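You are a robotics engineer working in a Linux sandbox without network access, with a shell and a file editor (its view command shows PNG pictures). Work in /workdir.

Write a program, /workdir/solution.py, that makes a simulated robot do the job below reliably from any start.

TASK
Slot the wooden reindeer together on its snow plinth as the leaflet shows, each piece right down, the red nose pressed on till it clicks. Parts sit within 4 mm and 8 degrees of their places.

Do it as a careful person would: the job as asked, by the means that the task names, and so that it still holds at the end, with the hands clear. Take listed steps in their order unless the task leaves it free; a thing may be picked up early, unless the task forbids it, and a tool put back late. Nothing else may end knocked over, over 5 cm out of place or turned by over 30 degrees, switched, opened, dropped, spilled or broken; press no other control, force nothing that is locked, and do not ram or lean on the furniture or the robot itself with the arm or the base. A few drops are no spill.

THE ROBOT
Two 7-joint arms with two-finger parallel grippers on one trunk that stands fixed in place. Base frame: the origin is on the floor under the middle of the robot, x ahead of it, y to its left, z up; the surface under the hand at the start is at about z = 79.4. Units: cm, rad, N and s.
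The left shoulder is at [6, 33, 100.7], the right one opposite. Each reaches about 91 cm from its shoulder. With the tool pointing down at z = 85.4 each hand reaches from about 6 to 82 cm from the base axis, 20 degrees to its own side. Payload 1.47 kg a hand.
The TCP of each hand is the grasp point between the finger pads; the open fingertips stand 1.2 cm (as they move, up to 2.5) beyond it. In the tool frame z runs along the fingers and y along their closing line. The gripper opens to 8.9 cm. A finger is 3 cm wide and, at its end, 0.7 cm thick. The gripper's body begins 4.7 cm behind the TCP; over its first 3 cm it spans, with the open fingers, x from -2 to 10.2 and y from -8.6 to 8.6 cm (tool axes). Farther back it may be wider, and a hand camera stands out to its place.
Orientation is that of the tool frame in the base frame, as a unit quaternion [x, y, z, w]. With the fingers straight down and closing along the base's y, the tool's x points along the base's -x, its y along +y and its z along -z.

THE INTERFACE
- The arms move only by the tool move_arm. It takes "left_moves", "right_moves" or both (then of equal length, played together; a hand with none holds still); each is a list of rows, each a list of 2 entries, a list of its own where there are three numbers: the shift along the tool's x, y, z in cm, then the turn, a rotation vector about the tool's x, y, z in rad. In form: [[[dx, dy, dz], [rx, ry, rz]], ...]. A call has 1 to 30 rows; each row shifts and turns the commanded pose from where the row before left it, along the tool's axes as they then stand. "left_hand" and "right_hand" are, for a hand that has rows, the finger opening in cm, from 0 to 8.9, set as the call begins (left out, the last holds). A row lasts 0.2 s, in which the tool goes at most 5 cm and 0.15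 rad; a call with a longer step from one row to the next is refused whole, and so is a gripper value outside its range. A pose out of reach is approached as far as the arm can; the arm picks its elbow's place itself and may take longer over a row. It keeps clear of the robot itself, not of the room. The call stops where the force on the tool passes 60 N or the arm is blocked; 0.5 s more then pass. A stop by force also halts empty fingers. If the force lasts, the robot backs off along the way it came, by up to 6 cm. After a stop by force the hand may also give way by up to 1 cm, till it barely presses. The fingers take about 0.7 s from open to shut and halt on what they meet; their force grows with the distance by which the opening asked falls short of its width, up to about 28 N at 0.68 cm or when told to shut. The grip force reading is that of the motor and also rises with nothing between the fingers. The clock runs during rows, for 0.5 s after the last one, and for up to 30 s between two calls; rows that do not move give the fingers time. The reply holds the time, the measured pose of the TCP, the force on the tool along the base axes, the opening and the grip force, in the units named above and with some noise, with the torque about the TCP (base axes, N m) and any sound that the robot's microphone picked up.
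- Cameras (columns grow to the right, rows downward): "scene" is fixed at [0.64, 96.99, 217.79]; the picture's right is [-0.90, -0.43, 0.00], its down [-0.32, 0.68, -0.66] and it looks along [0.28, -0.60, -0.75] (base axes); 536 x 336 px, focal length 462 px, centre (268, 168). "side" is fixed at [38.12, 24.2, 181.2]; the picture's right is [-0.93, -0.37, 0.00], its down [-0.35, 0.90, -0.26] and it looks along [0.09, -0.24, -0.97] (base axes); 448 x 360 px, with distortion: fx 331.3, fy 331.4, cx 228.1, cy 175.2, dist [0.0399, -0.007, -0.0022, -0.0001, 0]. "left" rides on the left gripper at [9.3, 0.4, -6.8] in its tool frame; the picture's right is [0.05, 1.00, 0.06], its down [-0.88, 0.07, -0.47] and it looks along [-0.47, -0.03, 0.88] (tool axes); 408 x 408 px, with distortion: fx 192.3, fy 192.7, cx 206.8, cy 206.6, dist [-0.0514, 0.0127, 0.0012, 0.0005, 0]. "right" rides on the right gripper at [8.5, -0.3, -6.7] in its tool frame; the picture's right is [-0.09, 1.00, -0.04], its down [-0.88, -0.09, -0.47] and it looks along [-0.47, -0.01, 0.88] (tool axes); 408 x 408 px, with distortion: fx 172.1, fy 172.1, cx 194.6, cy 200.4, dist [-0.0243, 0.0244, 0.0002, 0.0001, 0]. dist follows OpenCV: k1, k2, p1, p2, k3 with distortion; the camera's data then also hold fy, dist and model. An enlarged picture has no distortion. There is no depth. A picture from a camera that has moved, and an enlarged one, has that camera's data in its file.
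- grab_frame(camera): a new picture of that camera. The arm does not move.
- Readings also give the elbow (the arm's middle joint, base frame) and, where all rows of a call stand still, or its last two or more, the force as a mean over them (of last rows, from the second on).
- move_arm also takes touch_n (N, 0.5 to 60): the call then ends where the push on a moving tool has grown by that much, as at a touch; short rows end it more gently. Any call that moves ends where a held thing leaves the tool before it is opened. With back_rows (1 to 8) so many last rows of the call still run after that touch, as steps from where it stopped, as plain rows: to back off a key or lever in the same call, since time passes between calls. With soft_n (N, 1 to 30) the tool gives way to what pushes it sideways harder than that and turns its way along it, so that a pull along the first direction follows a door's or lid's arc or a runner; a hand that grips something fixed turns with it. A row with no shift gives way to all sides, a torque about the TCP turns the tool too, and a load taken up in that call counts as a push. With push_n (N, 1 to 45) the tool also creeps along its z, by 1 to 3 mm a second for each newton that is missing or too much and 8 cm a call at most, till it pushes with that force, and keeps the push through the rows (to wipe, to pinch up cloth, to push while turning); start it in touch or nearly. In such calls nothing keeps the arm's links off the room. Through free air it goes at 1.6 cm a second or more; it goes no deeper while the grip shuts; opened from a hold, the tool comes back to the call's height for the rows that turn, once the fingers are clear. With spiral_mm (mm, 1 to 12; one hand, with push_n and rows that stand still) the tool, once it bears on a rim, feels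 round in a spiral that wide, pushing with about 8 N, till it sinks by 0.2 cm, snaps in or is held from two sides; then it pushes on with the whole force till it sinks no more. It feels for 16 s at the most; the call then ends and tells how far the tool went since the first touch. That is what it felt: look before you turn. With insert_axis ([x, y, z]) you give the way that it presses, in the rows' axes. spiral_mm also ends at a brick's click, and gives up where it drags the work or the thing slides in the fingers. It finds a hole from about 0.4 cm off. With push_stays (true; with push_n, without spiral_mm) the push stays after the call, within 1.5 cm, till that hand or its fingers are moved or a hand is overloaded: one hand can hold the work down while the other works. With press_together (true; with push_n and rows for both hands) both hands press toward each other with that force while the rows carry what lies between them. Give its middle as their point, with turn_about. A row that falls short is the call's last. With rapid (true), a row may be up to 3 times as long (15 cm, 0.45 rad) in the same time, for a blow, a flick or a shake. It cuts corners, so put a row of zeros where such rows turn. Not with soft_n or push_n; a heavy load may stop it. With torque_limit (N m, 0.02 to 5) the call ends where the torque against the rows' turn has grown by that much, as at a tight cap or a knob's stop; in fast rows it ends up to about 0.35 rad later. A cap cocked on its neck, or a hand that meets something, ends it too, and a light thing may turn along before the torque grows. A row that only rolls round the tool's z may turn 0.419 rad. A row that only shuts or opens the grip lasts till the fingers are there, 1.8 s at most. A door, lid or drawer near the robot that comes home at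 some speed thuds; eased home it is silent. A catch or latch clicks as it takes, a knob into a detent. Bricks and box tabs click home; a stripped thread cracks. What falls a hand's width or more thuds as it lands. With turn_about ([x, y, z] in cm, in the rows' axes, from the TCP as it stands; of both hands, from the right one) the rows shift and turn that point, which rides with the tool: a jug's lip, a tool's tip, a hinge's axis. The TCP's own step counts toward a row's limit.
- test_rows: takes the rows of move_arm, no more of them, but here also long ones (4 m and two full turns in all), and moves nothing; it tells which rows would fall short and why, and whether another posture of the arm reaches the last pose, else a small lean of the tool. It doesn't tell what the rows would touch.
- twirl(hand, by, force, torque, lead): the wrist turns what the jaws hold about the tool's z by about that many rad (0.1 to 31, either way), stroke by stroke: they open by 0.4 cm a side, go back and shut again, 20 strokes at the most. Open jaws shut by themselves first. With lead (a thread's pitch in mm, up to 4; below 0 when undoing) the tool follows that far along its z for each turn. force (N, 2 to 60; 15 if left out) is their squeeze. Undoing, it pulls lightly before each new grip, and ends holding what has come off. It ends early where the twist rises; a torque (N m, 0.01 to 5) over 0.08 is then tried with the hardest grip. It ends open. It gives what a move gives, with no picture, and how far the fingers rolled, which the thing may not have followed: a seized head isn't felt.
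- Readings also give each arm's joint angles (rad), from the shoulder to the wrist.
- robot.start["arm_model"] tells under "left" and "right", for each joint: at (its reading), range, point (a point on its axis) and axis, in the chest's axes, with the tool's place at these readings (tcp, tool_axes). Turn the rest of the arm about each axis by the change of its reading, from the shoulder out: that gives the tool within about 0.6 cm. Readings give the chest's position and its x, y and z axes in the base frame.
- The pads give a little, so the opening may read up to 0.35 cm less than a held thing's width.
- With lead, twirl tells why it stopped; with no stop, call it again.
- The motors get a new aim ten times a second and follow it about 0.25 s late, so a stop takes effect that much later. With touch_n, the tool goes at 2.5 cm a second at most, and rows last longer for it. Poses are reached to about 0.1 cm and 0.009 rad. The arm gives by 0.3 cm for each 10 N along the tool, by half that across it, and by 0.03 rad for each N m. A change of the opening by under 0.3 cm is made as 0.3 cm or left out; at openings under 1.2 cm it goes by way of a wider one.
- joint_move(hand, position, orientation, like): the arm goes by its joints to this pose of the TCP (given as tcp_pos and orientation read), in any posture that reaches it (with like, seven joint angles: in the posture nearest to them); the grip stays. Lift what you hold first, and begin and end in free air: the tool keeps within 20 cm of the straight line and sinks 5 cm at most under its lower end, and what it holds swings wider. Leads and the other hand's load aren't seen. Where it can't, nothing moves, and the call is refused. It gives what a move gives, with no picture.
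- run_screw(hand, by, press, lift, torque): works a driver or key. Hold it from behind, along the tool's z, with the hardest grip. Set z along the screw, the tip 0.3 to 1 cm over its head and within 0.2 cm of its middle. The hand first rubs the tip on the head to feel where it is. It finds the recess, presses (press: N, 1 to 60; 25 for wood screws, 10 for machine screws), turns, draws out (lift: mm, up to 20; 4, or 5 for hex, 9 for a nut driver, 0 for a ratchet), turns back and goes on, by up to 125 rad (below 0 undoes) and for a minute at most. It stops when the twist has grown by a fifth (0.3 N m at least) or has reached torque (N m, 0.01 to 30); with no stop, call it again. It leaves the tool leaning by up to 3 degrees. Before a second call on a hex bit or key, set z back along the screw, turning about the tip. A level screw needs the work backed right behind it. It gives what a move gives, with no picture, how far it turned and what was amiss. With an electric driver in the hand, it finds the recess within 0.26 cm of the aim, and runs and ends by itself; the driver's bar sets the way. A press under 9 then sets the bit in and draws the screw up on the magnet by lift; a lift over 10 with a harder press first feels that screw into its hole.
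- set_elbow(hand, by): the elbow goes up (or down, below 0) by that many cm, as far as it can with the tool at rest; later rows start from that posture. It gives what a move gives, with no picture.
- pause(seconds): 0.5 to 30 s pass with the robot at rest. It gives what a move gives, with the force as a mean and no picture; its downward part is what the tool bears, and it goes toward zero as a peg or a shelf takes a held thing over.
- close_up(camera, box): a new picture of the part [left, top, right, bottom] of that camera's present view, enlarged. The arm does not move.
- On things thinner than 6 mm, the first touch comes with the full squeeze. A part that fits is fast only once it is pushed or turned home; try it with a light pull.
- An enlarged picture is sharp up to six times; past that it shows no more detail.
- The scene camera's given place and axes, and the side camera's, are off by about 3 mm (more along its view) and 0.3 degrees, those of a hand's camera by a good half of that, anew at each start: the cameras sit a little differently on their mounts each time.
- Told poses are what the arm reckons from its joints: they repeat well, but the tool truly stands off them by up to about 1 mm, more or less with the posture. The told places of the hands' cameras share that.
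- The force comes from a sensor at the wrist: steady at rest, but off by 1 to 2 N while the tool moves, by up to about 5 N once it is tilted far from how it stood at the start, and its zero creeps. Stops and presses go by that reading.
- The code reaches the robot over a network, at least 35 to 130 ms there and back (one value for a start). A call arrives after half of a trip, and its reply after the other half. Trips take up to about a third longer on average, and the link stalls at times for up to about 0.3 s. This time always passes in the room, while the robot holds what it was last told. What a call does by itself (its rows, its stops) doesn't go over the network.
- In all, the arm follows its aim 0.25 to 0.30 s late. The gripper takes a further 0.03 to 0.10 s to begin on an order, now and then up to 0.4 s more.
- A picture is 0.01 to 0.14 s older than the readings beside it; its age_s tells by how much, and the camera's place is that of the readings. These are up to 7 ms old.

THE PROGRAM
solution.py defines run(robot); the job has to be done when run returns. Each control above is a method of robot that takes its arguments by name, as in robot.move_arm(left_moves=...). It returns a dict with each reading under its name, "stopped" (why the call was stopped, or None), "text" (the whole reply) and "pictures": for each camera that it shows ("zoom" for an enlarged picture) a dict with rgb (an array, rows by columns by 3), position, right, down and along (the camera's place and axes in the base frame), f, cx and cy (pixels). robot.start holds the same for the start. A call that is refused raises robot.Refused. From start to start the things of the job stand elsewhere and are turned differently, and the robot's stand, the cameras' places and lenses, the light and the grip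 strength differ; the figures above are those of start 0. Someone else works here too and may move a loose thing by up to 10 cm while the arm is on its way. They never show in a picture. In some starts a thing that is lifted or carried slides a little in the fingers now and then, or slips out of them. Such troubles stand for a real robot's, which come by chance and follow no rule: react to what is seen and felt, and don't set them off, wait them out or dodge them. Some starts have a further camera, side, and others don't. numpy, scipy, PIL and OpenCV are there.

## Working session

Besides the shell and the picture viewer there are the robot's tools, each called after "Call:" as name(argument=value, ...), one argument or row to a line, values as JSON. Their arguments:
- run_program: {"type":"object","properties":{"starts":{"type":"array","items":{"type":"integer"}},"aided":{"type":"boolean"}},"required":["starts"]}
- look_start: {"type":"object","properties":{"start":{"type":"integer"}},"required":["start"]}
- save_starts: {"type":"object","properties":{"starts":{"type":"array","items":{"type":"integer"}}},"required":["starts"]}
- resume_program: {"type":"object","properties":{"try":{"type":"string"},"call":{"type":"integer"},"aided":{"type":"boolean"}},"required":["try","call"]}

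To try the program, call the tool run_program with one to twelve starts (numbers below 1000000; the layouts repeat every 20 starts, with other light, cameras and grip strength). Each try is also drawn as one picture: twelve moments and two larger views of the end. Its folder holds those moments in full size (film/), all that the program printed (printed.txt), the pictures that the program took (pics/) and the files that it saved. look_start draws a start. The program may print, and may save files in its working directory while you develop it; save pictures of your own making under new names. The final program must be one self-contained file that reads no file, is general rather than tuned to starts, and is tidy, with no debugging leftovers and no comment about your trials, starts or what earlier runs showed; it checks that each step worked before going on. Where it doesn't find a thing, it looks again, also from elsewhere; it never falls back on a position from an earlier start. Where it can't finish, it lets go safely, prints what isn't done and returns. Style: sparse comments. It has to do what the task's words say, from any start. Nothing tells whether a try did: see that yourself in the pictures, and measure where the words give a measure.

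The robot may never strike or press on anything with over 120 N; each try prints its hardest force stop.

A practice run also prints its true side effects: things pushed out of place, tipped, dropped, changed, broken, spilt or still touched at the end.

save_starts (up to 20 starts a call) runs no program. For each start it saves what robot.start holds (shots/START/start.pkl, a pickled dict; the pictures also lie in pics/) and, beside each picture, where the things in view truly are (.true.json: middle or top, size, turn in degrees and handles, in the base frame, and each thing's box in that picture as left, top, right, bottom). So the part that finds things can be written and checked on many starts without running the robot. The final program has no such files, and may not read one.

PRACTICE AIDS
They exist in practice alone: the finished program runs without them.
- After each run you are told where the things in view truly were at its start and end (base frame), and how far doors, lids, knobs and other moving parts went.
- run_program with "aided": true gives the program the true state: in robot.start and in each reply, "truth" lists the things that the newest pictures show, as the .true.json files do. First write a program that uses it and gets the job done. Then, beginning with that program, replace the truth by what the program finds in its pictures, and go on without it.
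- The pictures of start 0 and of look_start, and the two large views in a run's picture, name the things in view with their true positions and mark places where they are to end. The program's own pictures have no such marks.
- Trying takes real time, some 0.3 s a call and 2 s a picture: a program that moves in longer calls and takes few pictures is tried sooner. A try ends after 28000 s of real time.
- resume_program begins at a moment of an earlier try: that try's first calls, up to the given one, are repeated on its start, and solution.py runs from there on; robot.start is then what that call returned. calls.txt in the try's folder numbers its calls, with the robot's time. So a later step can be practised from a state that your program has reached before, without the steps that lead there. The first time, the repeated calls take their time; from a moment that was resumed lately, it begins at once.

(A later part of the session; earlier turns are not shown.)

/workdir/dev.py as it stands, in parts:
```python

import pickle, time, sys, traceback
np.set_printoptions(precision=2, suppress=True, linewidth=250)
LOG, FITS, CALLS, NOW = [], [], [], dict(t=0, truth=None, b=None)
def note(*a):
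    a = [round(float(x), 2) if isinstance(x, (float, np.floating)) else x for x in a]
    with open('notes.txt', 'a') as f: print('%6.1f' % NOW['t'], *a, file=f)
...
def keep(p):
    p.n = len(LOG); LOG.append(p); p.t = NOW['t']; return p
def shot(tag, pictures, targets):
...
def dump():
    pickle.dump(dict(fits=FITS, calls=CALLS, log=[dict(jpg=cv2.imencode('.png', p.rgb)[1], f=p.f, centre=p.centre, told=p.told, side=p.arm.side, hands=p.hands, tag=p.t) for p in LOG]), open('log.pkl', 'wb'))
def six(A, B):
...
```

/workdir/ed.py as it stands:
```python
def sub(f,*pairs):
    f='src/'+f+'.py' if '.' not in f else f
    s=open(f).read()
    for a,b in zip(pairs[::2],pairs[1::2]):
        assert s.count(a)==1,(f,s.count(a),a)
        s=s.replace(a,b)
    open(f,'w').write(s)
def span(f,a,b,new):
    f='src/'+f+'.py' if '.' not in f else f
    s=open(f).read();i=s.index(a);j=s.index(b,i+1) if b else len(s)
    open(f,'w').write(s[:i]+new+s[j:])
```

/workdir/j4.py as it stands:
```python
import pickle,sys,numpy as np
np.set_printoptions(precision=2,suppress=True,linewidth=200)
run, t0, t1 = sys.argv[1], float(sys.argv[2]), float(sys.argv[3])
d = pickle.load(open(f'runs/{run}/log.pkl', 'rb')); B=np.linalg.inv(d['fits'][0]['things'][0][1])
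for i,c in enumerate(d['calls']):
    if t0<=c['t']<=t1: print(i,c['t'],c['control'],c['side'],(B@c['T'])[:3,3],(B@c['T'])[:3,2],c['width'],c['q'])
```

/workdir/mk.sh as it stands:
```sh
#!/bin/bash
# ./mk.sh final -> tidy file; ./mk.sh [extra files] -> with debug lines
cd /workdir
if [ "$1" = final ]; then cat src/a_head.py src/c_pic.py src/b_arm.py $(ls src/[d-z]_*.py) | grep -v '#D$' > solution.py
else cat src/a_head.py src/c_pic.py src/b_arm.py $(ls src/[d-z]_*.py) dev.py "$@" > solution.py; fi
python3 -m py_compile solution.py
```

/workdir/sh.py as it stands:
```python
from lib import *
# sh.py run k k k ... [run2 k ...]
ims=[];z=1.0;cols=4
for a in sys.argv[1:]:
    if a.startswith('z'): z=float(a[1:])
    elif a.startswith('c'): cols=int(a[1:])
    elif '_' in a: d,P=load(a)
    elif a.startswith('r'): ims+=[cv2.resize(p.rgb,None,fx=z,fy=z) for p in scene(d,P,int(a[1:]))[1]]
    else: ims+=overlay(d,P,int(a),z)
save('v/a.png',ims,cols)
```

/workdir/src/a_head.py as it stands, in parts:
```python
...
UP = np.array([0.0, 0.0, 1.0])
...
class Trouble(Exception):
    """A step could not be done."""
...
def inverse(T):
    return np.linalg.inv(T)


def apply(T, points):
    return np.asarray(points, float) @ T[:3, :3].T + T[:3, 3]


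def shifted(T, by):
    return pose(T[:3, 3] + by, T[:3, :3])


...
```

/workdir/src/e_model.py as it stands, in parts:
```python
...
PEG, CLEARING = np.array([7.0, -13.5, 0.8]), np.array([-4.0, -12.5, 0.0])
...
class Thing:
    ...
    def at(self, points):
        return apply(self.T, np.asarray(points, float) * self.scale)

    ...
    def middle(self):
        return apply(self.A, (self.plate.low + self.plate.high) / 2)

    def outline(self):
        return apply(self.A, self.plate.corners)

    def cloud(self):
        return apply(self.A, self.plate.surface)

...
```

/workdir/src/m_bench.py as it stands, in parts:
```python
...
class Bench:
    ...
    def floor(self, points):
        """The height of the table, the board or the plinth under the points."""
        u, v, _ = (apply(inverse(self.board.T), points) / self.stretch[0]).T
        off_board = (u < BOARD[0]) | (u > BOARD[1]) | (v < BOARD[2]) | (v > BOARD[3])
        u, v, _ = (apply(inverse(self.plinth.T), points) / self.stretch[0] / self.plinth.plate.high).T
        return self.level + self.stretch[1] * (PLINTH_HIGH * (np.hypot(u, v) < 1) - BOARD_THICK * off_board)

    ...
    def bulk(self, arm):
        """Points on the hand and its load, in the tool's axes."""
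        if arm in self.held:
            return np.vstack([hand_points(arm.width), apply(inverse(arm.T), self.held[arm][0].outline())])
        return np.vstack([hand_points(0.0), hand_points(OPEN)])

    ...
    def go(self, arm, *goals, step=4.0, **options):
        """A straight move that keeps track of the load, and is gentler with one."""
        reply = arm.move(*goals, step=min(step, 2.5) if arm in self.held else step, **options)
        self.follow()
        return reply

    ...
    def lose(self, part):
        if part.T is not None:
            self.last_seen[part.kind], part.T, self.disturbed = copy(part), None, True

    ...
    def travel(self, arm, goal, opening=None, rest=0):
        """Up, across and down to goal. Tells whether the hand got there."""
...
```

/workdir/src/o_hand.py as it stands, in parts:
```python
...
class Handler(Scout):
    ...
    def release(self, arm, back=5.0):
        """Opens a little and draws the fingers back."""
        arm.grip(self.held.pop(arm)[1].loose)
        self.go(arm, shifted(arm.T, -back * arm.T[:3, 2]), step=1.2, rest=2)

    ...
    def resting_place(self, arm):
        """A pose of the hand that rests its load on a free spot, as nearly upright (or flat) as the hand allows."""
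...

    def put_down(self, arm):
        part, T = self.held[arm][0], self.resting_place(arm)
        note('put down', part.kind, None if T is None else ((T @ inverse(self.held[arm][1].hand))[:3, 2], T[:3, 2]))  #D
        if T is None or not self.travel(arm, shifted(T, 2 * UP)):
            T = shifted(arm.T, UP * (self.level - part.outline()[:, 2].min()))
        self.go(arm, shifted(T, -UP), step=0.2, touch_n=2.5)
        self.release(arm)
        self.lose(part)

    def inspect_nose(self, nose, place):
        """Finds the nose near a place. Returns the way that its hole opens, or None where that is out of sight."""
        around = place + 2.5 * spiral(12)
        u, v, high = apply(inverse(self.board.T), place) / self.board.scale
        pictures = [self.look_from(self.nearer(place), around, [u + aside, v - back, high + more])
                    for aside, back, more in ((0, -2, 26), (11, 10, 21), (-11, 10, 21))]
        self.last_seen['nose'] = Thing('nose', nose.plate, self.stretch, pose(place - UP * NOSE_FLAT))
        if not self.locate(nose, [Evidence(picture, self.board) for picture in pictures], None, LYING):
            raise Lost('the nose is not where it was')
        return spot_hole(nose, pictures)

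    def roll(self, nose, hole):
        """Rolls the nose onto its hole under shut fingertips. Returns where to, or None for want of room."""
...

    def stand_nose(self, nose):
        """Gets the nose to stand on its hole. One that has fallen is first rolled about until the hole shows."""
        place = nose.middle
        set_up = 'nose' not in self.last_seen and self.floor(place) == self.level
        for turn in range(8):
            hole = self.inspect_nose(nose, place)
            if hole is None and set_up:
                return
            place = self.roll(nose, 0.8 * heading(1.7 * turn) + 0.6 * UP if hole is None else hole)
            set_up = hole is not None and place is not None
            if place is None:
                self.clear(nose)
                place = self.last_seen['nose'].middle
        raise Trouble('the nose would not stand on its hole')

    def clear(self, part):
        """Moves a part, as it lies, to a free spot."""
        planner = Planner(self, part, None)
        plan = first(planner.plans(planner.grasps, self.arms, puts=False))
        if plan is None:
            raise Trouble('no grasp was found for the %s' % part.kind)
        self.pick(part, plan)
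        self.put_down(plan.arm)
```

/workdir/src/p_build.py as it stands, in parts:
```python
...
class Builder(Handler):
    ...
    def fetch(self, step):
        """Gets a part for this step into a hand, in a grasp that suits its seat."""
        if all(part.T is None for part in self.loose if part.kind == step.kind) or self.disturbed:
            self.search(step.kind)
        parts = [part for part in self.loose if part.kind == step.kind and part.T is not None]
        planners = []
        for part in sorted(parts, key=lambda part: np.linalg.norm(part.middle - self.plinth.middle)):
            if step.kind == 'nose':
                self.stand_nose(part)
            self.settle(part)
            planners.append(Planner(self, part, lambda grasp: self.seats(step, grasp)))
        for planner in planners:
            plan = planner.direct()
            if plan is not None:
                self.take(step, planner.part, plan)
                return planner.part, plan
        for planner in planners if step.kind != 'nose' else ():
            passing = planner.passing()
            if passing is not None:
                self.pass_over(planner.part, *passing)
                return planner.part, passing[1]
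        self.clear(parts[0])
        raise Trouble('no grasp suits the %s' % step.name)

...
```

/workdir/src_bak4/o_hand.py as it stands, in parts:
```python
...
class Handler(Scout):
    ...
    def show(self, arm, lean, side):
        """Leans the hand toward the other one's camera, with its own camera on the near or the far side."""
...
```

```bash
cd /workdir && rm -rf src_bak6 && cp -r src src_bak6 && python3 - <<'E'
from ed import *
span('o_hand','    def stand_nose(self, nose):','    def clear(self, part):','''    def stand_nose(self, nose):
        """Gets the nose to stand on its hole. One that has fallen is first rolled about to make the hole show."""
        place = nose.middle
        fallen = 'nose' in self.last_seen or self.floor(place) != self.level
        guesses = [0.6 * UP - 0.8 * self.board.T[:3, axis] for axis in (0, 0, 1) if fallen]
        for _ in range(10):
            hole = self.inspect_nose(nose, place)
            if hole is None and not guesses:
                return
            place = self.roll(nose, guesses[0] if hole is None else hole)
            if place is None:
                self.clear(nose)
                place = self.last_seen['nose'].middle
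            else:
                guesses = guesses[1:] if hole is None else []
        raise Trouble('the nose would not stand on its hole')

''')
span('o_hand','    def put_down(self, arm):','    def inspect_nose(','''    def put_down(self, arm):
        part, low = self.held[arm][0], apply(arm.T, self.bulk(arm))[:, 2].min()
        places = [self.resting_place(arm), shifted(arm.T, self.board.at(CLEARING) - [*part.middle[:2], low])]
        note('put down', part.kind, None if places[0] is None else ((places[0] @ inverse(self.held[arm][1].hand))[:3, 2], places[0][:3, 2]))  #D
        T = next((T for T in places if T is not None and self.travel(arm, shifted(T, 2 * UP))), None)
        if T is None:
            T = shifted(arm.T, UP * (self.level - part.outline()[:, 2].min()))
        self.go(arm, shifted(T, -UP), step=0.2, touch_n=2.5)
        self.release(arm)
        self.lose(part)

''')
sub('dev.py','''    p.n = len(LOG); LOG.append(p); p.t = NOW['t']; return p''','''    p.n = len(LOG); LOG.append(dict(jpg=cv2.imencode('.png', p.rgb)[1], f=p.f, centre=p.centre, told=p.told, side=p.arm.side, hands=p.hands, tag=NOW['t'])); return p''',
'''log=[dict(jpg=cv2.imencode('.png', p.rgb)[1], f=p.f, centre=p.centre, told=p.told, side=p.arm.side, hands=p.hands, tag=p.t) for p in LOG])''','log=LOG)',
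'import pickle, time, sys, traceback','import pickle, time, sys, traceback, faulthandler\nfaulthandler.enable(open("fault.txt", "w"))')
E
./mk.sh; cat ev.sh n.sh; ./ev.sh 039_start143 170 | head -70
```

```text
#!/bin/bash
# ev.sh run: notable events only
for d in runs/$1; do r=${d#runs/}; echo "== $r"; ./n.sh $r ${2:-150} ${3:-0} | grep -E "END|sweep|search|PLINTH|LOST|TROUBLE|FOUND [^n]|refind|thud|passing|take |blocked|force on|passed|put down|failed|NO VIEW|short|refused|roll |Error|piece .* #[0-9]+ \.[0-5]" | grep -v " test "; done
#!/bin/bash
# n.sh run [width] [from time]: compact notes
grep -v -E " view | found |^ +(File|try|if|for|raise|~|\^|[a-z_, ]+=|self)|Traceback" runs/$1/notes.txt | awk -v t=${3:-0} '$1+0>=t || $1+0==0' | sed -E "s/array//g; s/ +/ /g; s/'//g; s/\[ /[/g; s/ \]/]/g; s/-0\. /0 /g; s/ 0\. / 0 /g; s/([ [(-])0\./\1./g; s/stopped in row/row/; s/[(),]//g; s/\[-?\.? ?0? 0 -?\.\] \[-?\.? ?0? 0 -?\.\] //" | cut -c1-${2:-200}
== 039_start143
 102.6 ! left move_arm [.1 -.2 .1] heard: thud | row 12 left hand: the held thing left the tool; the commanded pose is now the measured one
 102.6 LOST legs slipped out of the fingers [4.96 .01 18.18]
 110.7 piece legs #4 .16 [. 0 0 . 0 -.] 0 [123 .28 272 .11] true [1.45 5.18 4.25] 106
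 131.0 piece legs #6 .15 [. 0 0 . 0 -.] 0 [117 .32 273 .08] true [1.45 5.18 4.25] 106
 153.5 piece legs #8 .2 [. 0 0 . 0 -.] 128 [132 .3 288 .16] true [1.45 5.18 4.25] 106
 176.8 piece legs #10 .18 [. 0 0 . 0 -.] 0 [110 .33 139 .06] true [1.45 5.18 4.25] 106
 176.8 LOST legs is not in its place [4.94 0 5.91]
 176.8 TROUBLE the legs is not in its place
 203.8 FOUND legs .85 [10.23 -.73 1.59] y [.26 -.09 .96] z [.95 -.16 -.27] true [.05 .02 -.06] 106
 203.8 search legs [-6.79 17.21 -12. 12.] #20 cpu 84 s 404 MB
 290.8 TROUBLE the front legs did not go in
 290.8 put down legs [-. . 1.] [. -. -1.]
 309.6 FOUND legs .97 [-3.7 -11.76 5.31] y [-1. -.03 -.] z [0 0 1.] true [.06 -.07 .15] 0
 309.6 search legs [-15.89 8.11 -24.52 -.52] #64 cpu 90 s 404 MB
 340.0 passing 2.05 1
 376.3 take left tip [. 0 7.17] [. 0 -1.] [-1.77 -11.88 10.54] [-.05 .85 -.53]
 472.1 roll None None
 480.9 put down nose [. . 1.] [. . -1.]
 505.4 roll left [46. 3.86 74.32]
 532.2 roll left [43.83 4.37 74.49]
 556.1 roll None None
 566.7 put down nose [-. -. 1.] [. . -1.]
 585.9 roll right [44.74 3.55 74.48]
 619.7 NO VIEW left
 696.5 search rib [-14 14 -22 8] #115 cpu 104 s 504 MB
 895.2 travel failed right [-1.88 -.55 1.73 1.38 -2.6 -1.65 1.62] [.15 .71 .73 1.25 -.46 1.35 -2.16]
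 895.2 TROUBLE the right hand did not get to where it was needed
 895.2 put down tail [. -. 1.] [. . -1.]
 948.4 FOUND tail .94 [-3.73 -11.65 2.51] y [-.02 1. -.01] z [. .01 1.] true [-.03 -.06 .16] 0
 948.4 search tail [-15.96 8.04 -24.45 -.45] #154 cpu 137 s 604 MB
1108.2 END cpu 149 s 612 MB
```

```bash
cd /workdir && ./n.sh 039_start143 210 204 | awk '$1+0<=291' | grep -v "confirm" | head -64
```

```text
 217.1 pick legs left faces .29 tip [. 0 7.17] [. 1. .] [. 0 -1.] z [0 0 -1.]
 228.9 grip .54 .57 [-.5 -.3 .] [. .05 -.07]
 242.0 support #23 [154 .95 230 .97] [[.03 .1  0  0  0  .2]] [.01 .03 .2]
 242.0 piece legs #24 .97 [-.05 -.05 .09 0 .05 .] 0 [82 .89 193 1.0] true [-.01 -.07 .17] 0
 243.9 support #25 [139 .96 218 .89] [[0  .01 0  0  0  -.09]] [.01 .04 .19]
 243.9 piece legs #26 .91 [.08 .01 0 0 -.01 -.] 0 [95 .65 276 .99] true [-.01 -.01 .17] 0
 245.5 ! left move_arm [-.3 -.2 .6] row 3 left hand: touch
 246.7 ! left move_arm [-.5 -.2 .5] row 3 left hand: touch
 246.7 down [.06 1.69 .01] [-.01 -.07 1.69 -.24 .25 -.05]
 248.2 support #27 [148 .93 218 .91] [[.  -.01 0  0  0  .04]] [. .03 .19]
 248.2 piece legs #28 .93 [-.04 .01 .04 0 .05 -.] 0 [92 .75 249 1.0] true [-.01 -.11 .16] 0
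 249.7 support #29 [128 .97 219 .86] [[.01 -.01 0  0  0  .03]] [.01 .03 .19]
 249.7 piece legs #30 .94 [.03 -.03 -.01 0 -.1 .] 0 [95 .78 274 .99] true [.02 -.11 .18] 0
 251.3 ! left move_arm [-.1 -.3 .8] row 3 left hand: touch
 252.5 ! left move_arm [. -.1 1.1] row 3 left hand: touch
 252.5 down [.07 1.7 .] [.07 -.01 1.7 .13 -.23 -.01]
 254.0 support #31 [150 .95 218 .93] [[-.02 .03 0  0  0  -.08]] [.02 .03 .19]
 254.0 piece legs #32 .94 [-.01 .03 0 . .17 .] 0 [90 .8 249 .99] true [.04 -.08 .17] 0
 255.5 support #33 [128 .95 217 .87] [[.  -.02 0  0  0  -.01]] [.01 .03 .19]
 255.5 piece legs #34 .93 [.03 -.01 -.01 0 -.18 -.] 0 [96 .78 276 .98] true [-.03 -.04 .19] 0
 256.9 ! left move_arm [-.2 0 .9] row 2 left hand: touch
 258.1 ! left move_arm [-.5 0 .6] row 3 left hand: touch
 258.1 down [.07 1.69 .] [.03 .06 1.69 .13 -.24 -.04]
 259.6 support #35 [138 .96 218 .94] [[.01 -.01 0  0  0  .05]] [0 .03 .19]
 259.6 piece legs #36 .94 [-.05 0 -.01 0 .14 .] 0 [91 .79 250 .99] true [-.03 -.02 .19] 0
 261.1 support #37 [141 .94 219 .86] [[.02 .02 0  0  0  -.]] [.01 .03 .19]
 261.1 piece legs #38 .91 [.04 -.02 .02 0 -.1 -.] 0 [95 .68 275 .99] true [-.05 -.06 .23] 0
 262.6 ! left move_arm [. -.6 .7] row 2 left hand: touch
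 263.8 ! left move_arm [. -.6 1.] row 3 left hand: touch
 263.8 down [.1 1.68 .01] [-.04 -.1 1.68 -.24 .24 -.09]
 265.2 support #39 [149 .94 219 .91] [[0  -.01 0  0  0  -.02]] [.01 .02 .19]
 265.2 piece legs #40 .93 [-.01 .01 -.01 0 .05 -.] 0 [92 .75 250 1.0] true [-.03 -.04 .16] 0
 266.8 support #41 [130 .95 218 .88] [[-.01 0  0  0  0  .09]] [.01 .03 .19]
 266.8 piece legs #42 .93 [. .01 .02 0 -.03 .] 0 [96 .76 273 .99] true [-.03 -.11 .14] 1
 269.2 ! left move_arm [.2 -.1 .9] row 2 left hand: touch
 270.4 ! left move_arm [. -.5 .6] row 3 left hand: touch
 270.4 down [.02 1.69 .02] [-.02 -.01 1.69 .13 -.18 .88]
 271.9 support #43 [139 .96 218 .91] [[0  -.01 0  0  0  -.04]] [. .03 .19]
 271.9 piece legs #44 .94 [-.03 -.01 -.01 0 .11 .] 0 [92 .78 247 1.0] true [-.05 -.1  .16] 0
 273.6 support #45 [138 .92 218 .87] [[.01 .01 0  0  0  -.07]] [.01 .03 .19]
 273.6 piece legs #46 .92 [.04 0 -.01 0 -.15 -.] 0 [96 .72 277 .99] true [.02 -.07 .23] 0
 275.0 ! left move_arm [. -.4 .8] row 2 left hand: touch
 276.3 ! left move_arm [. -.5 .7] row 3 left hand: touch
 276.3 down [.03 1.68 .02] [.03 0 1.68 -.24 .21 -.98]
 277.8 support #47 [148 .9 220 .91] [[-.01 -.02 0  0  0  .04]] [0 .03 .19]
 277.8 piece legs #48 .94 [-.05 -.01 0 0 .16 -.] 0 [91 .78 247 1.0] true [.01 -.06 .24] 0
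 279.3 support #49 [131 .94 218 .87] [[.01 .01 0  0  0  .02]] [.01 .02 .19]
 279.3 piece legs #50 .94 [.05 .01 0 0 -.19 -.] 0 [95 .79 277 .99] true [-.03 -.07 .2] 0
 281.1 ! left move_arm [-.3 0 .5] row 3 left hand: touch
 282.3 ! left move_arm [-.2 -.2 .5] row 3 left hand: touch
 282.3 down [.13 1.7 .] [.02 .13 1.7 .13 -.25 .]
 283.7 support #51 [136 .93 220 .96] [[-.01 -.01 0  0  0  -.02]] [. .03 .19]
 283.7 piece legs #52 .94 [-.03 0 .01 0 .21 .] 0 [91 .79 248 .99] true [.02 -.03 .22] 0
 285.4 support #53 [141 .95 219 .92] [[-. . . . . -.]] [. .04 .19]
 285.4 piece legs #54 .88 [.03 .02 0 0 -.13 .] 0 [95 .62 274 .97] true [-.02 -.08 .22] 0
 289.2 ! left move_arm [.3 -.4 .8] row 3 left hand: touch
 289.2 down [.14 1.12 .] [0 -.14 1.12 -.24 .16 .03]
 290.8 TROUBLE the front legs did not go in
 290.8 put down legs [-. . 1.] [. -. -1.]
```

```bash
cd /workdir && ./n.sh 039_start143 260 845 | awk '$1+0<=896' | head -30; python3 j4.py 039_start143 862 896 | cut -c1-200
```

```text
 847.7 support #138 [237 .98 219 .96] [[-.04 -.08 -.05 -.02 .09 .09]] [.04 .06 .08]
 847.7 piece saddle #139 .95 [.03 -.01 -.05 0 -.62 .] 0 [53 .83 156 .99] true [-.11 -.01 .07] 0
 849.6 support #140 [234 .97 199 .95] [[.01 -.02 -.04 .02 .09 -.02]] [.04 .05 .09]
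 849.6 piece saddle #141 .93 [.04 .01 .05 0 -.27 .] 0 [53 .81 159 .97] true [-.14 -.04 .13] 1
 858.4 ! left move_arm [.4 .3 1.2] row 10 left hand: touch
 858.4 down [.13 0 .01] [-.03 .13 0 .08 -.29 -.07]
 861.7 support #142 [226 .95 187 .83] [[-.03 .02 -.05 -.04 .08 .05]] [.03 .05 .09]
 861.7 piece saddle #143 .92 [.01 -.13 -.04 .45 .46 .27] 0 [75 .96 120 .89] true [-.11 -.05 .14] 0
 861.7 SEATED saddle .03 -.02 .58
 870.3 pick tail right faces .79 tip [-.33 0 2.97] [. 1. .] [. 0 -1.] z [0 0 -1.]
 876.2 confirm tail #144 1.0 [46] [-.06 -.09 -.03 .02 .03 -.11]
 880.4 grip .54 .57 [-.6 -.3 .2] [.02 -.02 -.04]
 881.8 confirm plinth #145 .96 [362] [-.14 .05 -.01 .2 -.13 -.14]
 883.8 test right right hand would fall short: row 2 row 2: joint 6 at its end 1 is at the shoulder; short by 9.5 cm and .785 rad; another posture of the arm reaches the last pose
 895.2 test right right hand would fall short: row 2 row 2: joint 3 5 6 at its end 1 is at the shoulder; short by 14.4 cm and .942 rad; another posture of the arm reaches the last pose
 895.2 travel failed right [-1.88 -.55 1.73 1.38 -2.6 -1.65 1.62] [.15 .71 .73 1.25 -.46 1.35 -2.16]
 895.2 TROUBLE the right hand did not get to where it was needed
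 895.2 put down tail [. -. 1.] [. . -1.]
354 864.6 move_arm left [ 0.23 -0.22 21.52] [-0.    0.01 -1.  ] 1.29 [-0.06  0.89  1.17  1.26 -0.81  1.47  0.89]
355 870.3 move_arm left [-21.16  -7.45  21.43] [ 0.54  0.34 -0.77] 8.87 [-1.65  0.45  1.83  2.41  0.31  0.48  2.8 ]
356 874.6 move_arm right [ 15.81 -13.73  13.52] [-0.  0. -1.] 2.01 [-1.76 -0.9   1.67  1.98 -2.17 -1.25  1.22]
357 876.2 move_arm right [ 15.8  -13.76  10.13] [ 0.  0. -1.] 2.01 [-1.79 -0.93  1.73  2.02 -2.12 -1.19  1.18]
358 879.2 move_arm right [ 15.77 -13.79   5.43] [-0. -0. -1.] 2.01 [-1.83 -0.97  1.83  2.05 -2.04 -1.1   1.15]
359 880.4 move_arm right [ 15.77 -13.79   5.43] [-0. -0. -1.] 0.54 [-1.83 -0.97  1.83  2.05 -2.04 -1.1   1.15]
360 881.8 move_arm right [ 15.81 -13.8    7.99] [ 0.  0. -1.] 0.54 [-1.81 -0.95  1.78  2.04 -2.08 -1.15  1.17]
361 883.8 move_arm right [ 15.8  -13.77  21.25] [-0. -0. -1.] 0.54 [-1.74 -0.85  1.54  1.85 -2.28 -1.41  1.3 ]
362 885.2 move_arm right [ 15.83 -13.68  30.72] [ 0.  0. -1.] 0.54 [-1.77 -0.74  1.5   1.6  -2.4  -1.59  1.42]
363 886.7 move_arm right [ 15.78 -13.67  36.22] [-0. -0. -1.] 0.54 [-1.88 -0.55  1.74  1.38 -2.6  -1.65  1.62]
364 887.9 move_arm left [-21.2   -7.38  29.32] [ 0.54  0.34 -0.77] 8.87 [-1.92  0.43  2.12  2.29  0.3   0.69  2.9 ]
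365 894.1 joint_move left [-36.22 -26.36  29.33] [ 0. -0. -1.] 8.87 [-2.24  0.87  2.45  2.37 -0.51  1.52 -2.  ]
366 895.2 move_arm left [-36.14 -26.28  26.97] [ 0. -0. -1.] 8.87 [-2.23  0.89  2.41  2.43 -0.54  1.47 -1.99]
```

```bash
cd /workdir && awk '$2>881 && $2<897' runs/039_start143/calls.txt; grep -c "note('refused'" runs/039_start143/solution.py; grep -E "^ *8[89][0-9]\." runs/039_start143/notes.txt | cut -c1-330; grep survey runs/039_start143/notes.txt; python3 sh.py 039_start143 26 r26
```

```text
585 881.8 s move_arm
586 881.9 s grab_frame
587 883.8 s move_arm
588 883.8 s test_rows
589 885.2 s move_arm
590 886.7 s move_arm
591 887.9 s move_arm
592 894.1 s joint_move
593 895.2 s move_arm
594 895.2 s test_rows
595 895.5 s test_rows
1
 880.4 grip 0.54 0.57 [-0.6 -0.3  0.2] [ 0.02 -0.02 -0.04]
 881.8 confirm plinth #145 0.96 [362] [-0.14  0.05 -0.01  0.2  -0.13 -0.14]
 883.8 test right right hand would fall short: row 2 (row 2: joint 6 at its end (1 is at the shoulder); short by 9.5 cm and 0.785 rad; another posture of the arm reaches the last pose)
 885.2 refused it found no way there; nothing moved
 886.7 refused it found no way there; nothing moved
 895.2 test right right hand would fall short: row 2 (row 2: joint 3, 5, 6 at its end (1 is at the shoulder); short by 14.4 cm and 0.942 rad; another posture of the arm reaches the last pose)
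 895.2 refused it found no way there; nothing moved
 895.2 refused it found no way there; nothing moved
 895.2 travel failed right [-1.88 -0.55  1.73  1.38 -2.6  -1.65  1.62] [ 0.15  0.71  0.73  1.25 -0.46  1.35 -2.16]
 895.2 TROUBLE the right hand did not get to where it was needed
 895.2 put down tail (array([ 0., -0.,  1.]), array([ 0.,  0., -1.]))
  59.4 survey #0 [94.7  90.87] [('body', 0.91), ('legs', 0.94), ('legs', 0.94), ('antlers', 0.91), ('saddle', 0.82), ('rib', 0.89), ('rib', 0.92), ('ears', 0.85), ('tail', 0.91)] [array([0.06, 0.04, 0.28]), array([0.11, 0.03, 0.01])]
```

View /workdir/v/a.png

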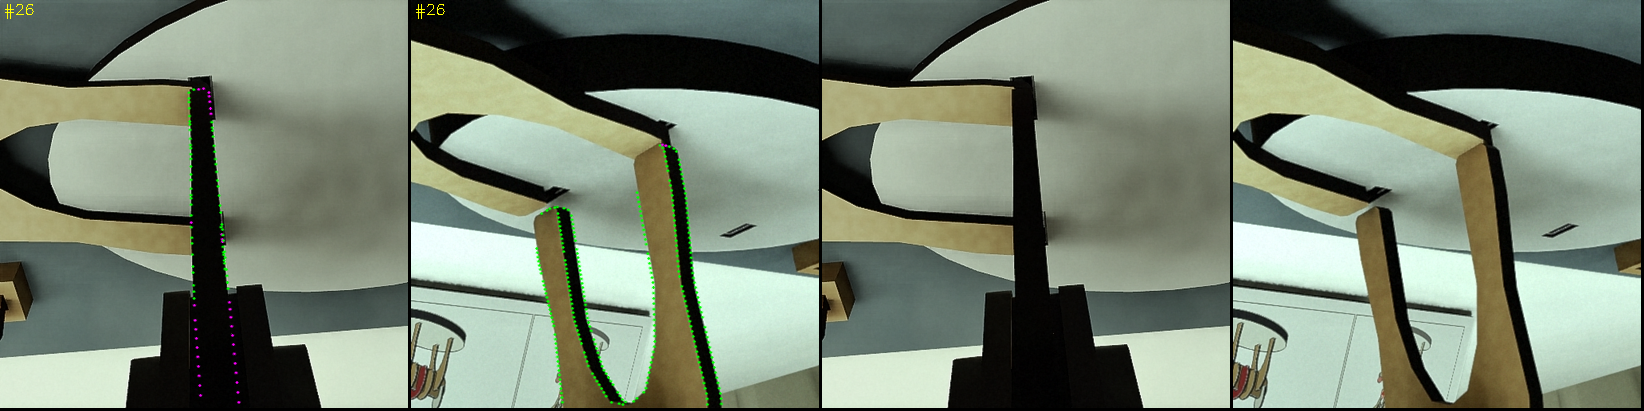

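```bash
cd /workdir && python3 - <<'E'
from ed import *
sub('p_build','''        planners = []
        for part in sorted(parts,''','''        # one that has fallen onto the plinth is in the way of its twin
        parts = [part for part in parts if self.floor(part.cloud()).max() > self.level] or parts
        planners = []
        for part in sorted(parts,''')
E
./mk.sh; sed -i 's/ view | found |^ +(File|try|if|for|raise|~|\\^|\[a-z_, \]+=|self)/ view | found [a-z]+ [0-9]|^ +(File|try|if|for|raise|~|\\^|[a-z_, ]+=|self)/' n.sh; cat n.sh
```

```text
#!/bin/bash
# n.sh run [width] [from time]: compact notes
grep -v -E " view | found [a-z]+ [0-9]|^ +(File|try|if|for|raise|~|\^|[a-z_, ]+=|self)|Traceback" runs/$1/notes.txt | awk -v t=${3:-0} '$1+0>=t || $1+0==0' | sed -E "s/array//g; s/ +/ /g; s/'//g; s/\[ /[/g; s/ \]/]/g; s/-0\. /0 /g; s/ 0\. / 0 /g; s/([ [(-])0\./\1./g; s/stopped in row/row/; s/[(),]//g; s/\[-?\.? ?0? 0 -?\.\] \[-?\.? ?0? 0 -?\.\] //" | cut -c1-${2:-200}
```

Call:
run_program(
  starts=[128,135,141,142,144,145,146,149],
  aided=true,
)

```text
start 128: the program ran to its end; ended at 630 s after 434 calls; force stops 0; side effects: none; picture: runs/040_start128/film.png
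truly, at the start (base frame, cm): pair of legs middle [67.0, 29.2, 90.4], turned -158.0 degrees; pair of legs middle [66.4, 15.2, 90.4], turned -36.0 degrees; reindeer rib middle [54.3, 27.9, 87.4], turned 95.0 degrees; reindeer rib middle [56.8, 15.2, 87.4], turned 90.0 degrees; red saddle middle [47.2, 21.4, 87.7], turned 90.0 degrees; white tail middle [45.9, -21.1, 87.3], turned 90.0 degrees; pair of ears middle [43.9, -37.0, 86.2], turned 90.0 degrees; pair of antlers middle [55.4, -29.3, 89.3], turned 90.0 degrees; reindeer body middle [66.0, -29.8, 90.4], turned -90.0 degrees; red nose middle [43.0, -7.0, 85.3], turned 129.0 degrees; reindeer board middle [56.1, -5.0, 84.7], turned -90.0 degrees; snow plinth middle [60.7, -4.0, 85.3], turned -90.0 degrees
truly, at the end (base frame, cm): pair of legs middle [60.8, 1.3, 91.0], turned 180.0 degrees; pair of legs middle [60.7, -9.2, 91.0], turned 0.0 degrees; reindeer rib middle [60.8, -1.3, 96.4], turned 0.0 degrees; reindeer rib middle [60.8, -6.6, 96.4], turned 180.0 degrees; red saddle middle [60.8, -4.0, 96.7], turned 179.0 degrees; white tail middle [60.8, 3.3, 98.4], turned 180.0 degrees; pair of ears middle [60.7, -11.2, 104.2], turned 180.0 degrees; pair of antlers middle [60.7, -13.5, 107.1], turned 0.0 degrees; reindeer body middle [60.7, -7.0, 99.0], turned -90.0 degrees; red nose middle [60.7, -17.6, 104.6], turned 129.0 degrees
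The reindeer is built.

start 135: the program ran to its end; ended at 572 s after 401 calls; force stops 0; side effects: none; picture: runs/040_start135/film.png
truly, at the start (base frame, cm): pair of legs middle [64.1, 28.7, 82.1], turned -167.0 degrees; pair of legs middle [63.2, 15.7, 82.1], turned -91.0 degrees; reindeer rib middle [51.5, 27.7, 79.1], turned 79.0 degrees; reindeer rib middle [52.1, 15.6, 79.1], turned 86.0 degrees; red saddle middle [45.9, 21.6, 79.4], turned 90.0 degrees; white tail middle [42.5, -19.7, 79.0], turned 89.0 degrees; pair of ears middle [40.6, -33.1, 78.0], turned 86.0 degrees; pair of antlers middle [50.3, -28.7, 81.0], turned 86.0 degrees; reindeer body middle [60.6, -27.7, 82.1], turned -92.0 degrees; red nose middle [48.5, -18.4, 77.1], turned -163.0 degrees; reindeer board middle [52.8, -4.0, 76.5], turned -91.0 degrees; snow plinth middle [57.3, -3.1, 77.1], turned -91.0 degrees
truly, at the end (base frame, cm): pair of legs middle [57.4, 2.1, 82.7], turned 179.0 degrees; pair of legs middle [57.2, -8.2, 82.7], turned -1.0 degrees; reindeer rib middle [57.4, -0.5, 87.8], turned -1.0 degrees; reindeer rib middle [57.3, -5.7, 87.8], turned 179.0 degrees; red saddle middle [57.3, -3.1, 88.1], turned 179.0 degrees; white tail middle [57.4, 4.1, 89.8], turned -1.0 degrees; pair of ears middle [57.2, -10.1, 95.5], turned -1.0 degrees; pair of antlers middle [57.1, -12.4, 98.3], turned -2.0 degrees; reindeer body middle [57.3, -6.0, 90.4], turned -91.0 degrees; red nose middle [57.0, -16.5, 95.8], turned -149.0 degrees; brass candle cup middle [64.8, -58.3, 77.9], turned -73.0 degrees
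The reindeer is built.

start 141: the program ran to its end; ended at 646 s after 415 calls; force stops 0; side effects: none; picture: runs/040_start141/film.png
truly, at the start (base frame, cm): pair of legs middle [68.8, 27.5, 78.1], turned 6.0 degrees; pair of legs middle [65.3, 14.4, 78.1], turned 20.0 degrees; reindeer rib middle [57.5, 29.1, 75.3], turned 68.0 degrees; reindeer rib middle [56.3, 16.7, 75.3], turned 76.0 degrees; red saddle middle [48.8, 24.6, 75.6], turned 76.0 degrees; white tail middle [37.8, -14.8, 75.2], turned 76.0 degrees; pair of ears middle [36.3, -27.3, 74.3], turned 82.0 degrees; pair of antlers middle [46.8, -24.3, 77.1], turned 77.0 degrees; reindeer body middle [54.7, -27.4, 78.1], turned -104.0 degrees; red nose middle [41.3, -4.1, 73.5], turned -19.0 degrees; reindeer board middle [51.1, -2.1, 72.9], turned -104.0 degrees; snow plinth middle [55.6, -2.2, 73.5], turned -104.0 degrees; reindeer leaflet middle [82.1, -14.4, 84.7], turned -121.0 degrees
truly, at the end (base frame, cm): pair of legs middle [56.8, 2.7, 78.7], turned -14.0 degrees; pair of legs middle [54.4, -7.1, 78.7], turned -14.0 degrees; reindeer rib middle [56.2, 0.2, 83.5], turned -14.0 degrees; reindeer rib middle [55.0, -4.7, 83.5], turned 166.0 degrees; red saddle middle [55.6, -2.2, 83.8], turned -13.0 degrees; white tail middle [57.2, 4.6, 85.4], turned -13.0 degrees; pair of ears middle [54.0, -8.9, 90.7], turned 166.0 degrees; pair of antlers middle [53.4, -11.1, 93.3], turned 166.0 degrees; reindeer body middle [54.9, -5.0, 85.9], turned -104.0 degrees; red nose middle [52.5, -15.0, 91.0], turned -17.0 degrees; brass candle cup middle [55.6, -53.4, 74.2], turned -157.0 degrees; brass candle cup middle [59.3, -61.8, 74.2], turned -91.0 degrees; beeswax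 candle middle [66.6, -59.5, 77.1], turned -157.0 degrees; brass candle cup middle [48.9, -70.4, 74.2], turned -131.0 degrees
The reindeer is built.

start 142: the program ran to its end; ended at 694 s after 450 calls; force stops 0; side effects: none; picture: runs/040_start142/film.png
truly, at the start (base frame, cm): pair of legs middle [72.4, 18.8, 74.2], turned 69.0 degrees; pair of legs middle [68.0, 9.9, 74.2], turned 154.0 degrees; reindeer rib middle [62.4, 22.6, 71.5], turned 75.0 degrees; reindeer rib middle [59.7, 12.1, 71.5], turned 75.0 degrees; red saddle middle [54.1, 19.0, 71.8], turned 80.0 degrees; white tail middle [42.2, -17.1, 71.4], turned 75.0 degrees; pair of ears middle [36.3, -29.3, 70.5], turned 75.0 degrees; pair of antlers middle [50.4, -26.0, 73.2], turned 77.0 degrees; reindeer body middle [57.8, -29.0, 74.2], turned -105.0 degrees; red nose middle [40.9, -7.3, 69.7], turned -27.0 degrees; snow plinth middle [58.8, -5.5, 69.7], turned -105.0 degrees; reindeer board middle [54.6, -5.3, 69.1], turned -105.0 degrees; reindeer leaflet middle [82.5, -3.1, 80.5], turned -104.0 degrees; brass candle cup middle [57.5, -53.4, 70.3], turned -126.0 degrees; brass candle cup middle [64.3, -55.7, 70.3], turned -95.0 degrees
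truly, at the end (base frame, cm): pair of legs middle [60.0, -1.0, 74.8], turned -15.0 degrees; pair of legs middle [57.6, -10.1, 74.8], turned 165.0 degrees; reindeer rib middle [59.4, -3.3, 79.4], turned 165.0 degrees; reindeer rib middle [58.2, -7.8, 79.4], turned 165.0 degrees; red saddle middle [58.8, -5.6, 79.7], turned 165.0 degrees; white tail middle [60.5, 0.8, 81.3], turned -15.0 degrees; pair of ears middle [57.2, -11.8, 86.4], turned -15.0 degrees; pair of antlers middle [56.6, -13.8, 89.0], turned 165.0 degrees; reindeer body middle [58.1, -8.1, 81.8], turned -105.0 degrees; red nose middle [55.6, -17.4, 86.7], turned -28.0 degrees; brass candle cup middle [57.5, -53.4, 70.3], turned -126.0 degrees; brass candle cup middle [53.4, -62.9, 70.3], turned -75.0 degrees; brass candle cup middle [64.3, -55.7, 70.3], turned -95.0 degrees
The reindeer is built.

start 144: the program ran to its end; ended at 642 s after 410 calls; force stops 0; side effects: none; picture: runs/040_start144/film.png
truly, at the start (base frame, cm): pair of legs middle [56.8, 28.6, 83.3], turned 136.0 degrees; pair of legs middle [55.8, 18.9, 83.3], turned 129.0 degrees; reindeer rib middle [45.7, 30.4, 80.5], turned 97.0 degrees; reindeer rib middle [44.9, 20.2, 80.5], turned 68.0 degrees; red saddle middle [38.4, 26.0, 80.8], turned 85.0 degrees; white tail middle [34.2, -13.3, 80.4], turned 85.0 degrees; pair of ears middle [33.1, -26.4, 79.4], turned 85.0 degrees; pair of antlers middle [42.5, -21.6, 82.3], turned 85.0 degrees; reindeer body middle [50.1, -23.6, 83.3], turned -93.0 degrees; red nose middle [37.7, -13.4, 78.6], turned -32.0 degrees; snow plinth middle [49.1, 1.5, 78.6], turned -95.0 degrees; reindeer board middle [44.8, 0.9, 78.0], turned -95.0 degrees; reindeer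 leaflet middle [76.7, -7.3, 89.7], turned -105.0 degrees
truly, at the end (base frame, cm): pair of legs middle [49.5, 6.3, 83.9], turned 175.0 degrees; pair of legs middle [48.7, -3.4, 83.9], turned 175.0 degrees; reindeer rib middle [49.3, 3.8, 88.8], turned 175.0 degrees; reindeer rib middle [48.9, -1.0, 88.8], turned -5.0 degrees; red saddle middle [49.1, 1.4, 89.1], turned 175.0 degrees; white tail middle [49.7, 8.2, 90.7], turned -5.0 degrees; pair of ears middle [48.5, -5.2, 96.1], turned 175.0 degrees; pair of antlers middle [48.4, -7.4, 98.8], turned 175.0 degrees; reindeer body middle [48.9, -1.3, 91.2], turned -95.0 degrees; red nose middle [48.0, -11.2, 96.4], turned -108.0 degrees; brass candle cup middle [57.5, -47.7, 79.4], turned -61.0 degrees; brass candle cup middle [57.1, -54.6, 79.4], turned -51.0 degrees; brass candle cup middle [66.2, -50.6, 79.4], turned -55.0 degrees; brass candle cup middle [61.3, -59.5, 79.4], turned -77.0 degrees; beeswax candle middle [66.6, -56.9, 82.0], turned -83.0 degrees
The reindeer is built.

start 145: the program ran to its end; ended at 594 s after 413 calls; force stops 0; side effects: none; picture: runs/040_start145/film.png
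truly, at the start (base frame, cm): pair of legs middle [54.5, 25.0, 88.5], turned -98.0 degrees; pair of legs middle [52.8, 12.6, 88.5], turned 132.0 degrees; reindeer rib middle [43.8, 26.8, 85.5], turned 81.0 degrees; reindeer rib middle [41.7, 15.9, 85.5], turned 81.0 degrees; red saddle middle [35.6, 22.0, 85.8], turned 81.0 degrees; white tail middle [28.7, -17.8, 85.4], turned 81.0 degrees; pair of ears middle [26.7, -31.1, 84.4], turned 81.0 degrees; pair of antlers middle [38.6, -25.3, 87.4], turned 98.0 degrees; reindeer body middle [46.5, -28.6, 88.4], turned -99.0 degrees; red nose middle [25.3, -12.8, 83.5], turned -179.0 degrees; snow plinth middle [44.9, -3.7, 83.5], turned -99.0 degrees; reindeer board middle [40.4, -4.0, 82.8], turned -99.0 degrees; reindeer leaflet middle [69.4, -4.4, 95.3], turned -90.0 degrees
truly, at the end (base frame, cm): pair of legs middle [45.7, 1.2, 89.1], turned -8.0 degrees; pair of legs middle [44.3, -8.7, 89.1], turned 172.0 degrees; reindeer rib middle [45.3, -1.3, 94.2], turned 172.0 degrees; reindeer rib middle [44.6, -6.2, 94.2], turned 172.0 degrees; red saddle middle [45.0, -3.7, 94.5], turned -8.0 degrees; white tail middle [46.0, 3.1, 96.2], turned -8.0 degrees; pair of ears middle [44.0, -10.5, 101.9], turned 172.0 degrees; pair of antlers middle [43.7, -12.7, 104.7], turned 172.0 degrees; reindeer body middle [44.6, -6.5, 96.8], turned -98.0 degrees; red nose middle [43.1, -16.6, 102.2], turned -177.0 degrees; brass candle cup middle [50.4, -60.4, 84.2], turned -140.0 degrees; brass candle cup middle [56.7, -59.8, 84.2], turned -128.0 degrees; snow plinth middle [45.0, -3.7, 83.5], turned -98.0 degrees; reindeer board middle [40.5, -4.0, 82.8], turned -99.0 degrees; beeswax candle middle [64.1, -58.5, 86.9],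 turned -99.0 degrees
The reindeer is built.

start 146: the program ran to its end; ended at 601 s after 413 calls; force stops 0; side effects: none; picture: runs/040_start146/film.png
truly, at the start (base frame, cm): pair of legs middle [71.6, 18.0, 71.6], turned -17.0 degrees; pair of legs middle [66.9, 10.4, 71.6], turned 175.0 degrees; reindeer rib middle [65.3, 23.7, 68.8], turned 55.0 degrees; reindeer rib middle [59.0, 14.8, 68.8], turned 55.0 degrees; red saddle middle [55.1, 24.2, 69.1], turned 55.0 degrees; white tail middle [30.3, -7.0, 68.7], turned 62.0 degrees; pair of ears middle [26.7, -17.1, 67.7], turned 66.0 degrees; pair of antlers middle [35.2, -17.6, 70.6], turned 55.0 degrees; reindeer body middle [44.4, -24.0, 71.5], turned -124.0 degrees; red nose middle [31.2, -1.4, 66.9], turned 3.0 degrees; reindeer leaflet middle [65.4, -20.4, 77.6], turned -124.0 degrees; snow plinth middle [52.0, -1.5, 66.9], turned -125.0 degrees; reindeer board middle [48.1, 0.1, 66.3], turned -125.0 degrees; beeswax candle middle [44.0, -50.5, 70.2], turned -172.0 degrees
truly, at the end (base frame, cm): pair of legs middle [54.8, 2.3, 72.1], turned -35.0 degrees; pair of legs middle [49.4, -5.5, 72.1], turned 145.0 degrees; reindeer rib middle [53.4, 0.4, 76.9], turned -35.0 degrees; reindeer rib middle [50.7, -3.5, 76.9], turned -35.0 degrees; red saddle middle [52.1, -1.6, 77.2], turned -35.0 degrees; white tail middle [55.8, 3.8, 78.8], turned 145.0 degrees; pair of ears middle [48.4, -6.9, 84.0], turned 145.0 degrees; pair of antlers middle [47.2, -8.6, 86.7], turned -35.0 degrees; reindeer body middle [50.6, -3.8, 79.3], turned -125.0 degrees; red nose middle [45.1, -11.7, 84.3], turned 3.0 degrees; beeswax candle middle [44.0, -50.5, 70.2], turned -172.0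 degrees; brass candle cup middle [37.1, -49.7, 67.7], turned -179.0 degrees; brass candle cup middle [38.2, -56.2, 67.7], turned -128.0 degrees; beeswax candle middle [44.4, -60.2, 70.2], turned -95.0 degrees; beeswax candle middle [49.6, -59.1, 70.2], turned -141.0 degrees; brass candle cup middle [22.9, -57.4, 67.7], turned -105.0 degrees
The reindeer is built.

start 149: the program ran to its end; ended at 967 s after 609 calls; force stops 0; side effects: none; picture: runs/040_start149/film.png
truly, at the start (base frame, cm): pair of legs middle [61.2, 32.5, 85.7], turned 105.0 degrees; pair of legs middle [65.3, 23.5, 85.7], turned -15.0 degrees; reindeer rib middle [51.3, 30.8, 82.7], turned 95.0 degrees; reindeer rib middle [56.4, 19.3, 82.7], turned 104.0 degrees; red saddle middle [46.7, 22.7, 83.0], turned 103.0 degrees; white tail middle [54.6, -20.4, 82.6], turned 104.0 degrees; pair of ears middle [59.4, -33.3, 81.6], turned 110.0 degrees; pair of antlers middle [66.4, -26.3, 84.6], turned 102.0 degrees; reindeer body middle [77.3, -24.0, 85.7], turned -76.0 degrees; red nose middle [53.3, -14.5, 80.7], turned -75.0 degrees; reindeer board middle [60.9, -1.4, 80.0], turned -76.0 degrees; snow plinth middle [65.3, 0.7, 80.7], turned -76.0 degrees
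truly, at the end (base frame, cm): pair of legs middle [64.0, 6.1, 86.3], turned -166.0 degrees; pair of legs middle [66.6, -4.7, 86.3], turned 14.0 degrees; reindeer rib middle [64.7, 3.4, 91.6], turned 14.0 degrees; reindeer rib middle [66.0, -2.0, 91.6], turned -166.0 degrees; red saddle middle [65.3, 0.7, 91.9], turned 14.0 degrees; white tail middle [63.5, 8.1, 93.6], turned 14.0 degrees; pair of ears middle [67.1, -6.6, 99.3], turned -166.0 degrees; pair of antlers middle [67.7, -9.0, 102.2], turned -166.0 degrees; reindeer body middle [66.1, -2.3, 94.1], turned -76.0 degrees; red nose middle [68.8, -13.2, 99.6], turned -113.0 degrees
The reindeer is built.
```

```bash
cd /workdir; ./ev.sh '040_*' 150 | head -80; cat runs/040*/fault.txt
```

```text
== 040_start128
 630.0 END cpu 69 s 450 MB
== 040_start135
 571.9 END cpu 65 s 445 MB
== 040_start141
 646.4 END cpu 73 s 417 MB
== 040_start142
 184.1 refused it found no way there; nothing moved
 185.7 refused it found no way there; nothing moved
 193.6 refused it found no way there; nothing moved
 193.6 refused it found no way there; nothing moved
 193.6 travel failed right [-2.71 -1. 2.03 .83 -2.29 -1.66 1.54] [-.24 .61 .86 1.68 -.52 1.09 -.53]
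 193.6 TROUBLE the right hand did not get to where it was needed
 193.6 put down body [. -. 1.] [. . -1.]
 225.3 FOUND body .94 [-3.43 -11.43 5.31] y [-.16 .99 -.] z [. 0 1.] true [-.01 -.01 .04] 0
 225.3 search body [-15.84 8.16 -24.46 -.46] #26 cpu 29 s 400 MB
 694.3 END cpu 80 s 400 MB
== 040_start144
 91.1 travel failed right [-1.5 1.14 2.5 2.33 -.67 1.71 -2.38] [-2.34 .49 2.93 2.68 2.94 -.05 -.01]
 642.1 END cpu 85 s 425 MB
== 040_start145
 477.3 NO VIEW right
 594.4 END cpu 89 s 423 MB
== 040_start146
 600.6 END cpu 75 s 402 MB
== 040_start149
 279.9 ! right move_arm [.1 0 -.3] heard: thud | row 5 right hand: the held thing left the tool; the commanded pose is now the measured one
 279.9 LOST nose slipped out of the fingers [12.64 -11.29 23.11]
 279.9 TROUBLE the nose slipped out of the fingers
 279.9 put down nose [. . 1.] [.73 .29 -.62]
 320.3 search nose [-16.02 7.98 -24.48 -.48] #50 cpu 44 s 448 MB
 341.2 roll None None
 358.1 put down nose [-. -. 1.] [. . -1.]
 389.1 roll right [53.26 .23 80.74]
 549.0 search rib [-14 14 -22 8] #71 cpu 55 s 448 MB
 639.2 refused it found no way there; nothing moved
 684.8 ! left move_arm [.1 -.5 .] heard: thud | row 16 left hand: the held thing left the tool; the commanded pose is now the measured one
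 684.8 LOST saddle slipped out of the fingers [-16.94 -10.43 20.08]
 684.8 TROUBLE the saddle slipped out of the fingers
 712.1 FOUND saddle .95 [-14.59 -9.52 .33] y [-.01 -.02 1.] z [.23 .97 .02] true [-.07 .06 .07] 90
 712.1 search saddle [-27.93 -3.93 -21.81 2.19] #99 cpu 80 s 448 MB
 712.1 passing 2.62 2
 742.8 take right tip [-2.33 0 2.53] [. 0 -1.] [-4.01 -11.69 13.24] [-.06 -.71 -.7]
 885.3 refused it found no way there; nothing moved
 966.9 END cpu 108 s 448 MB
```

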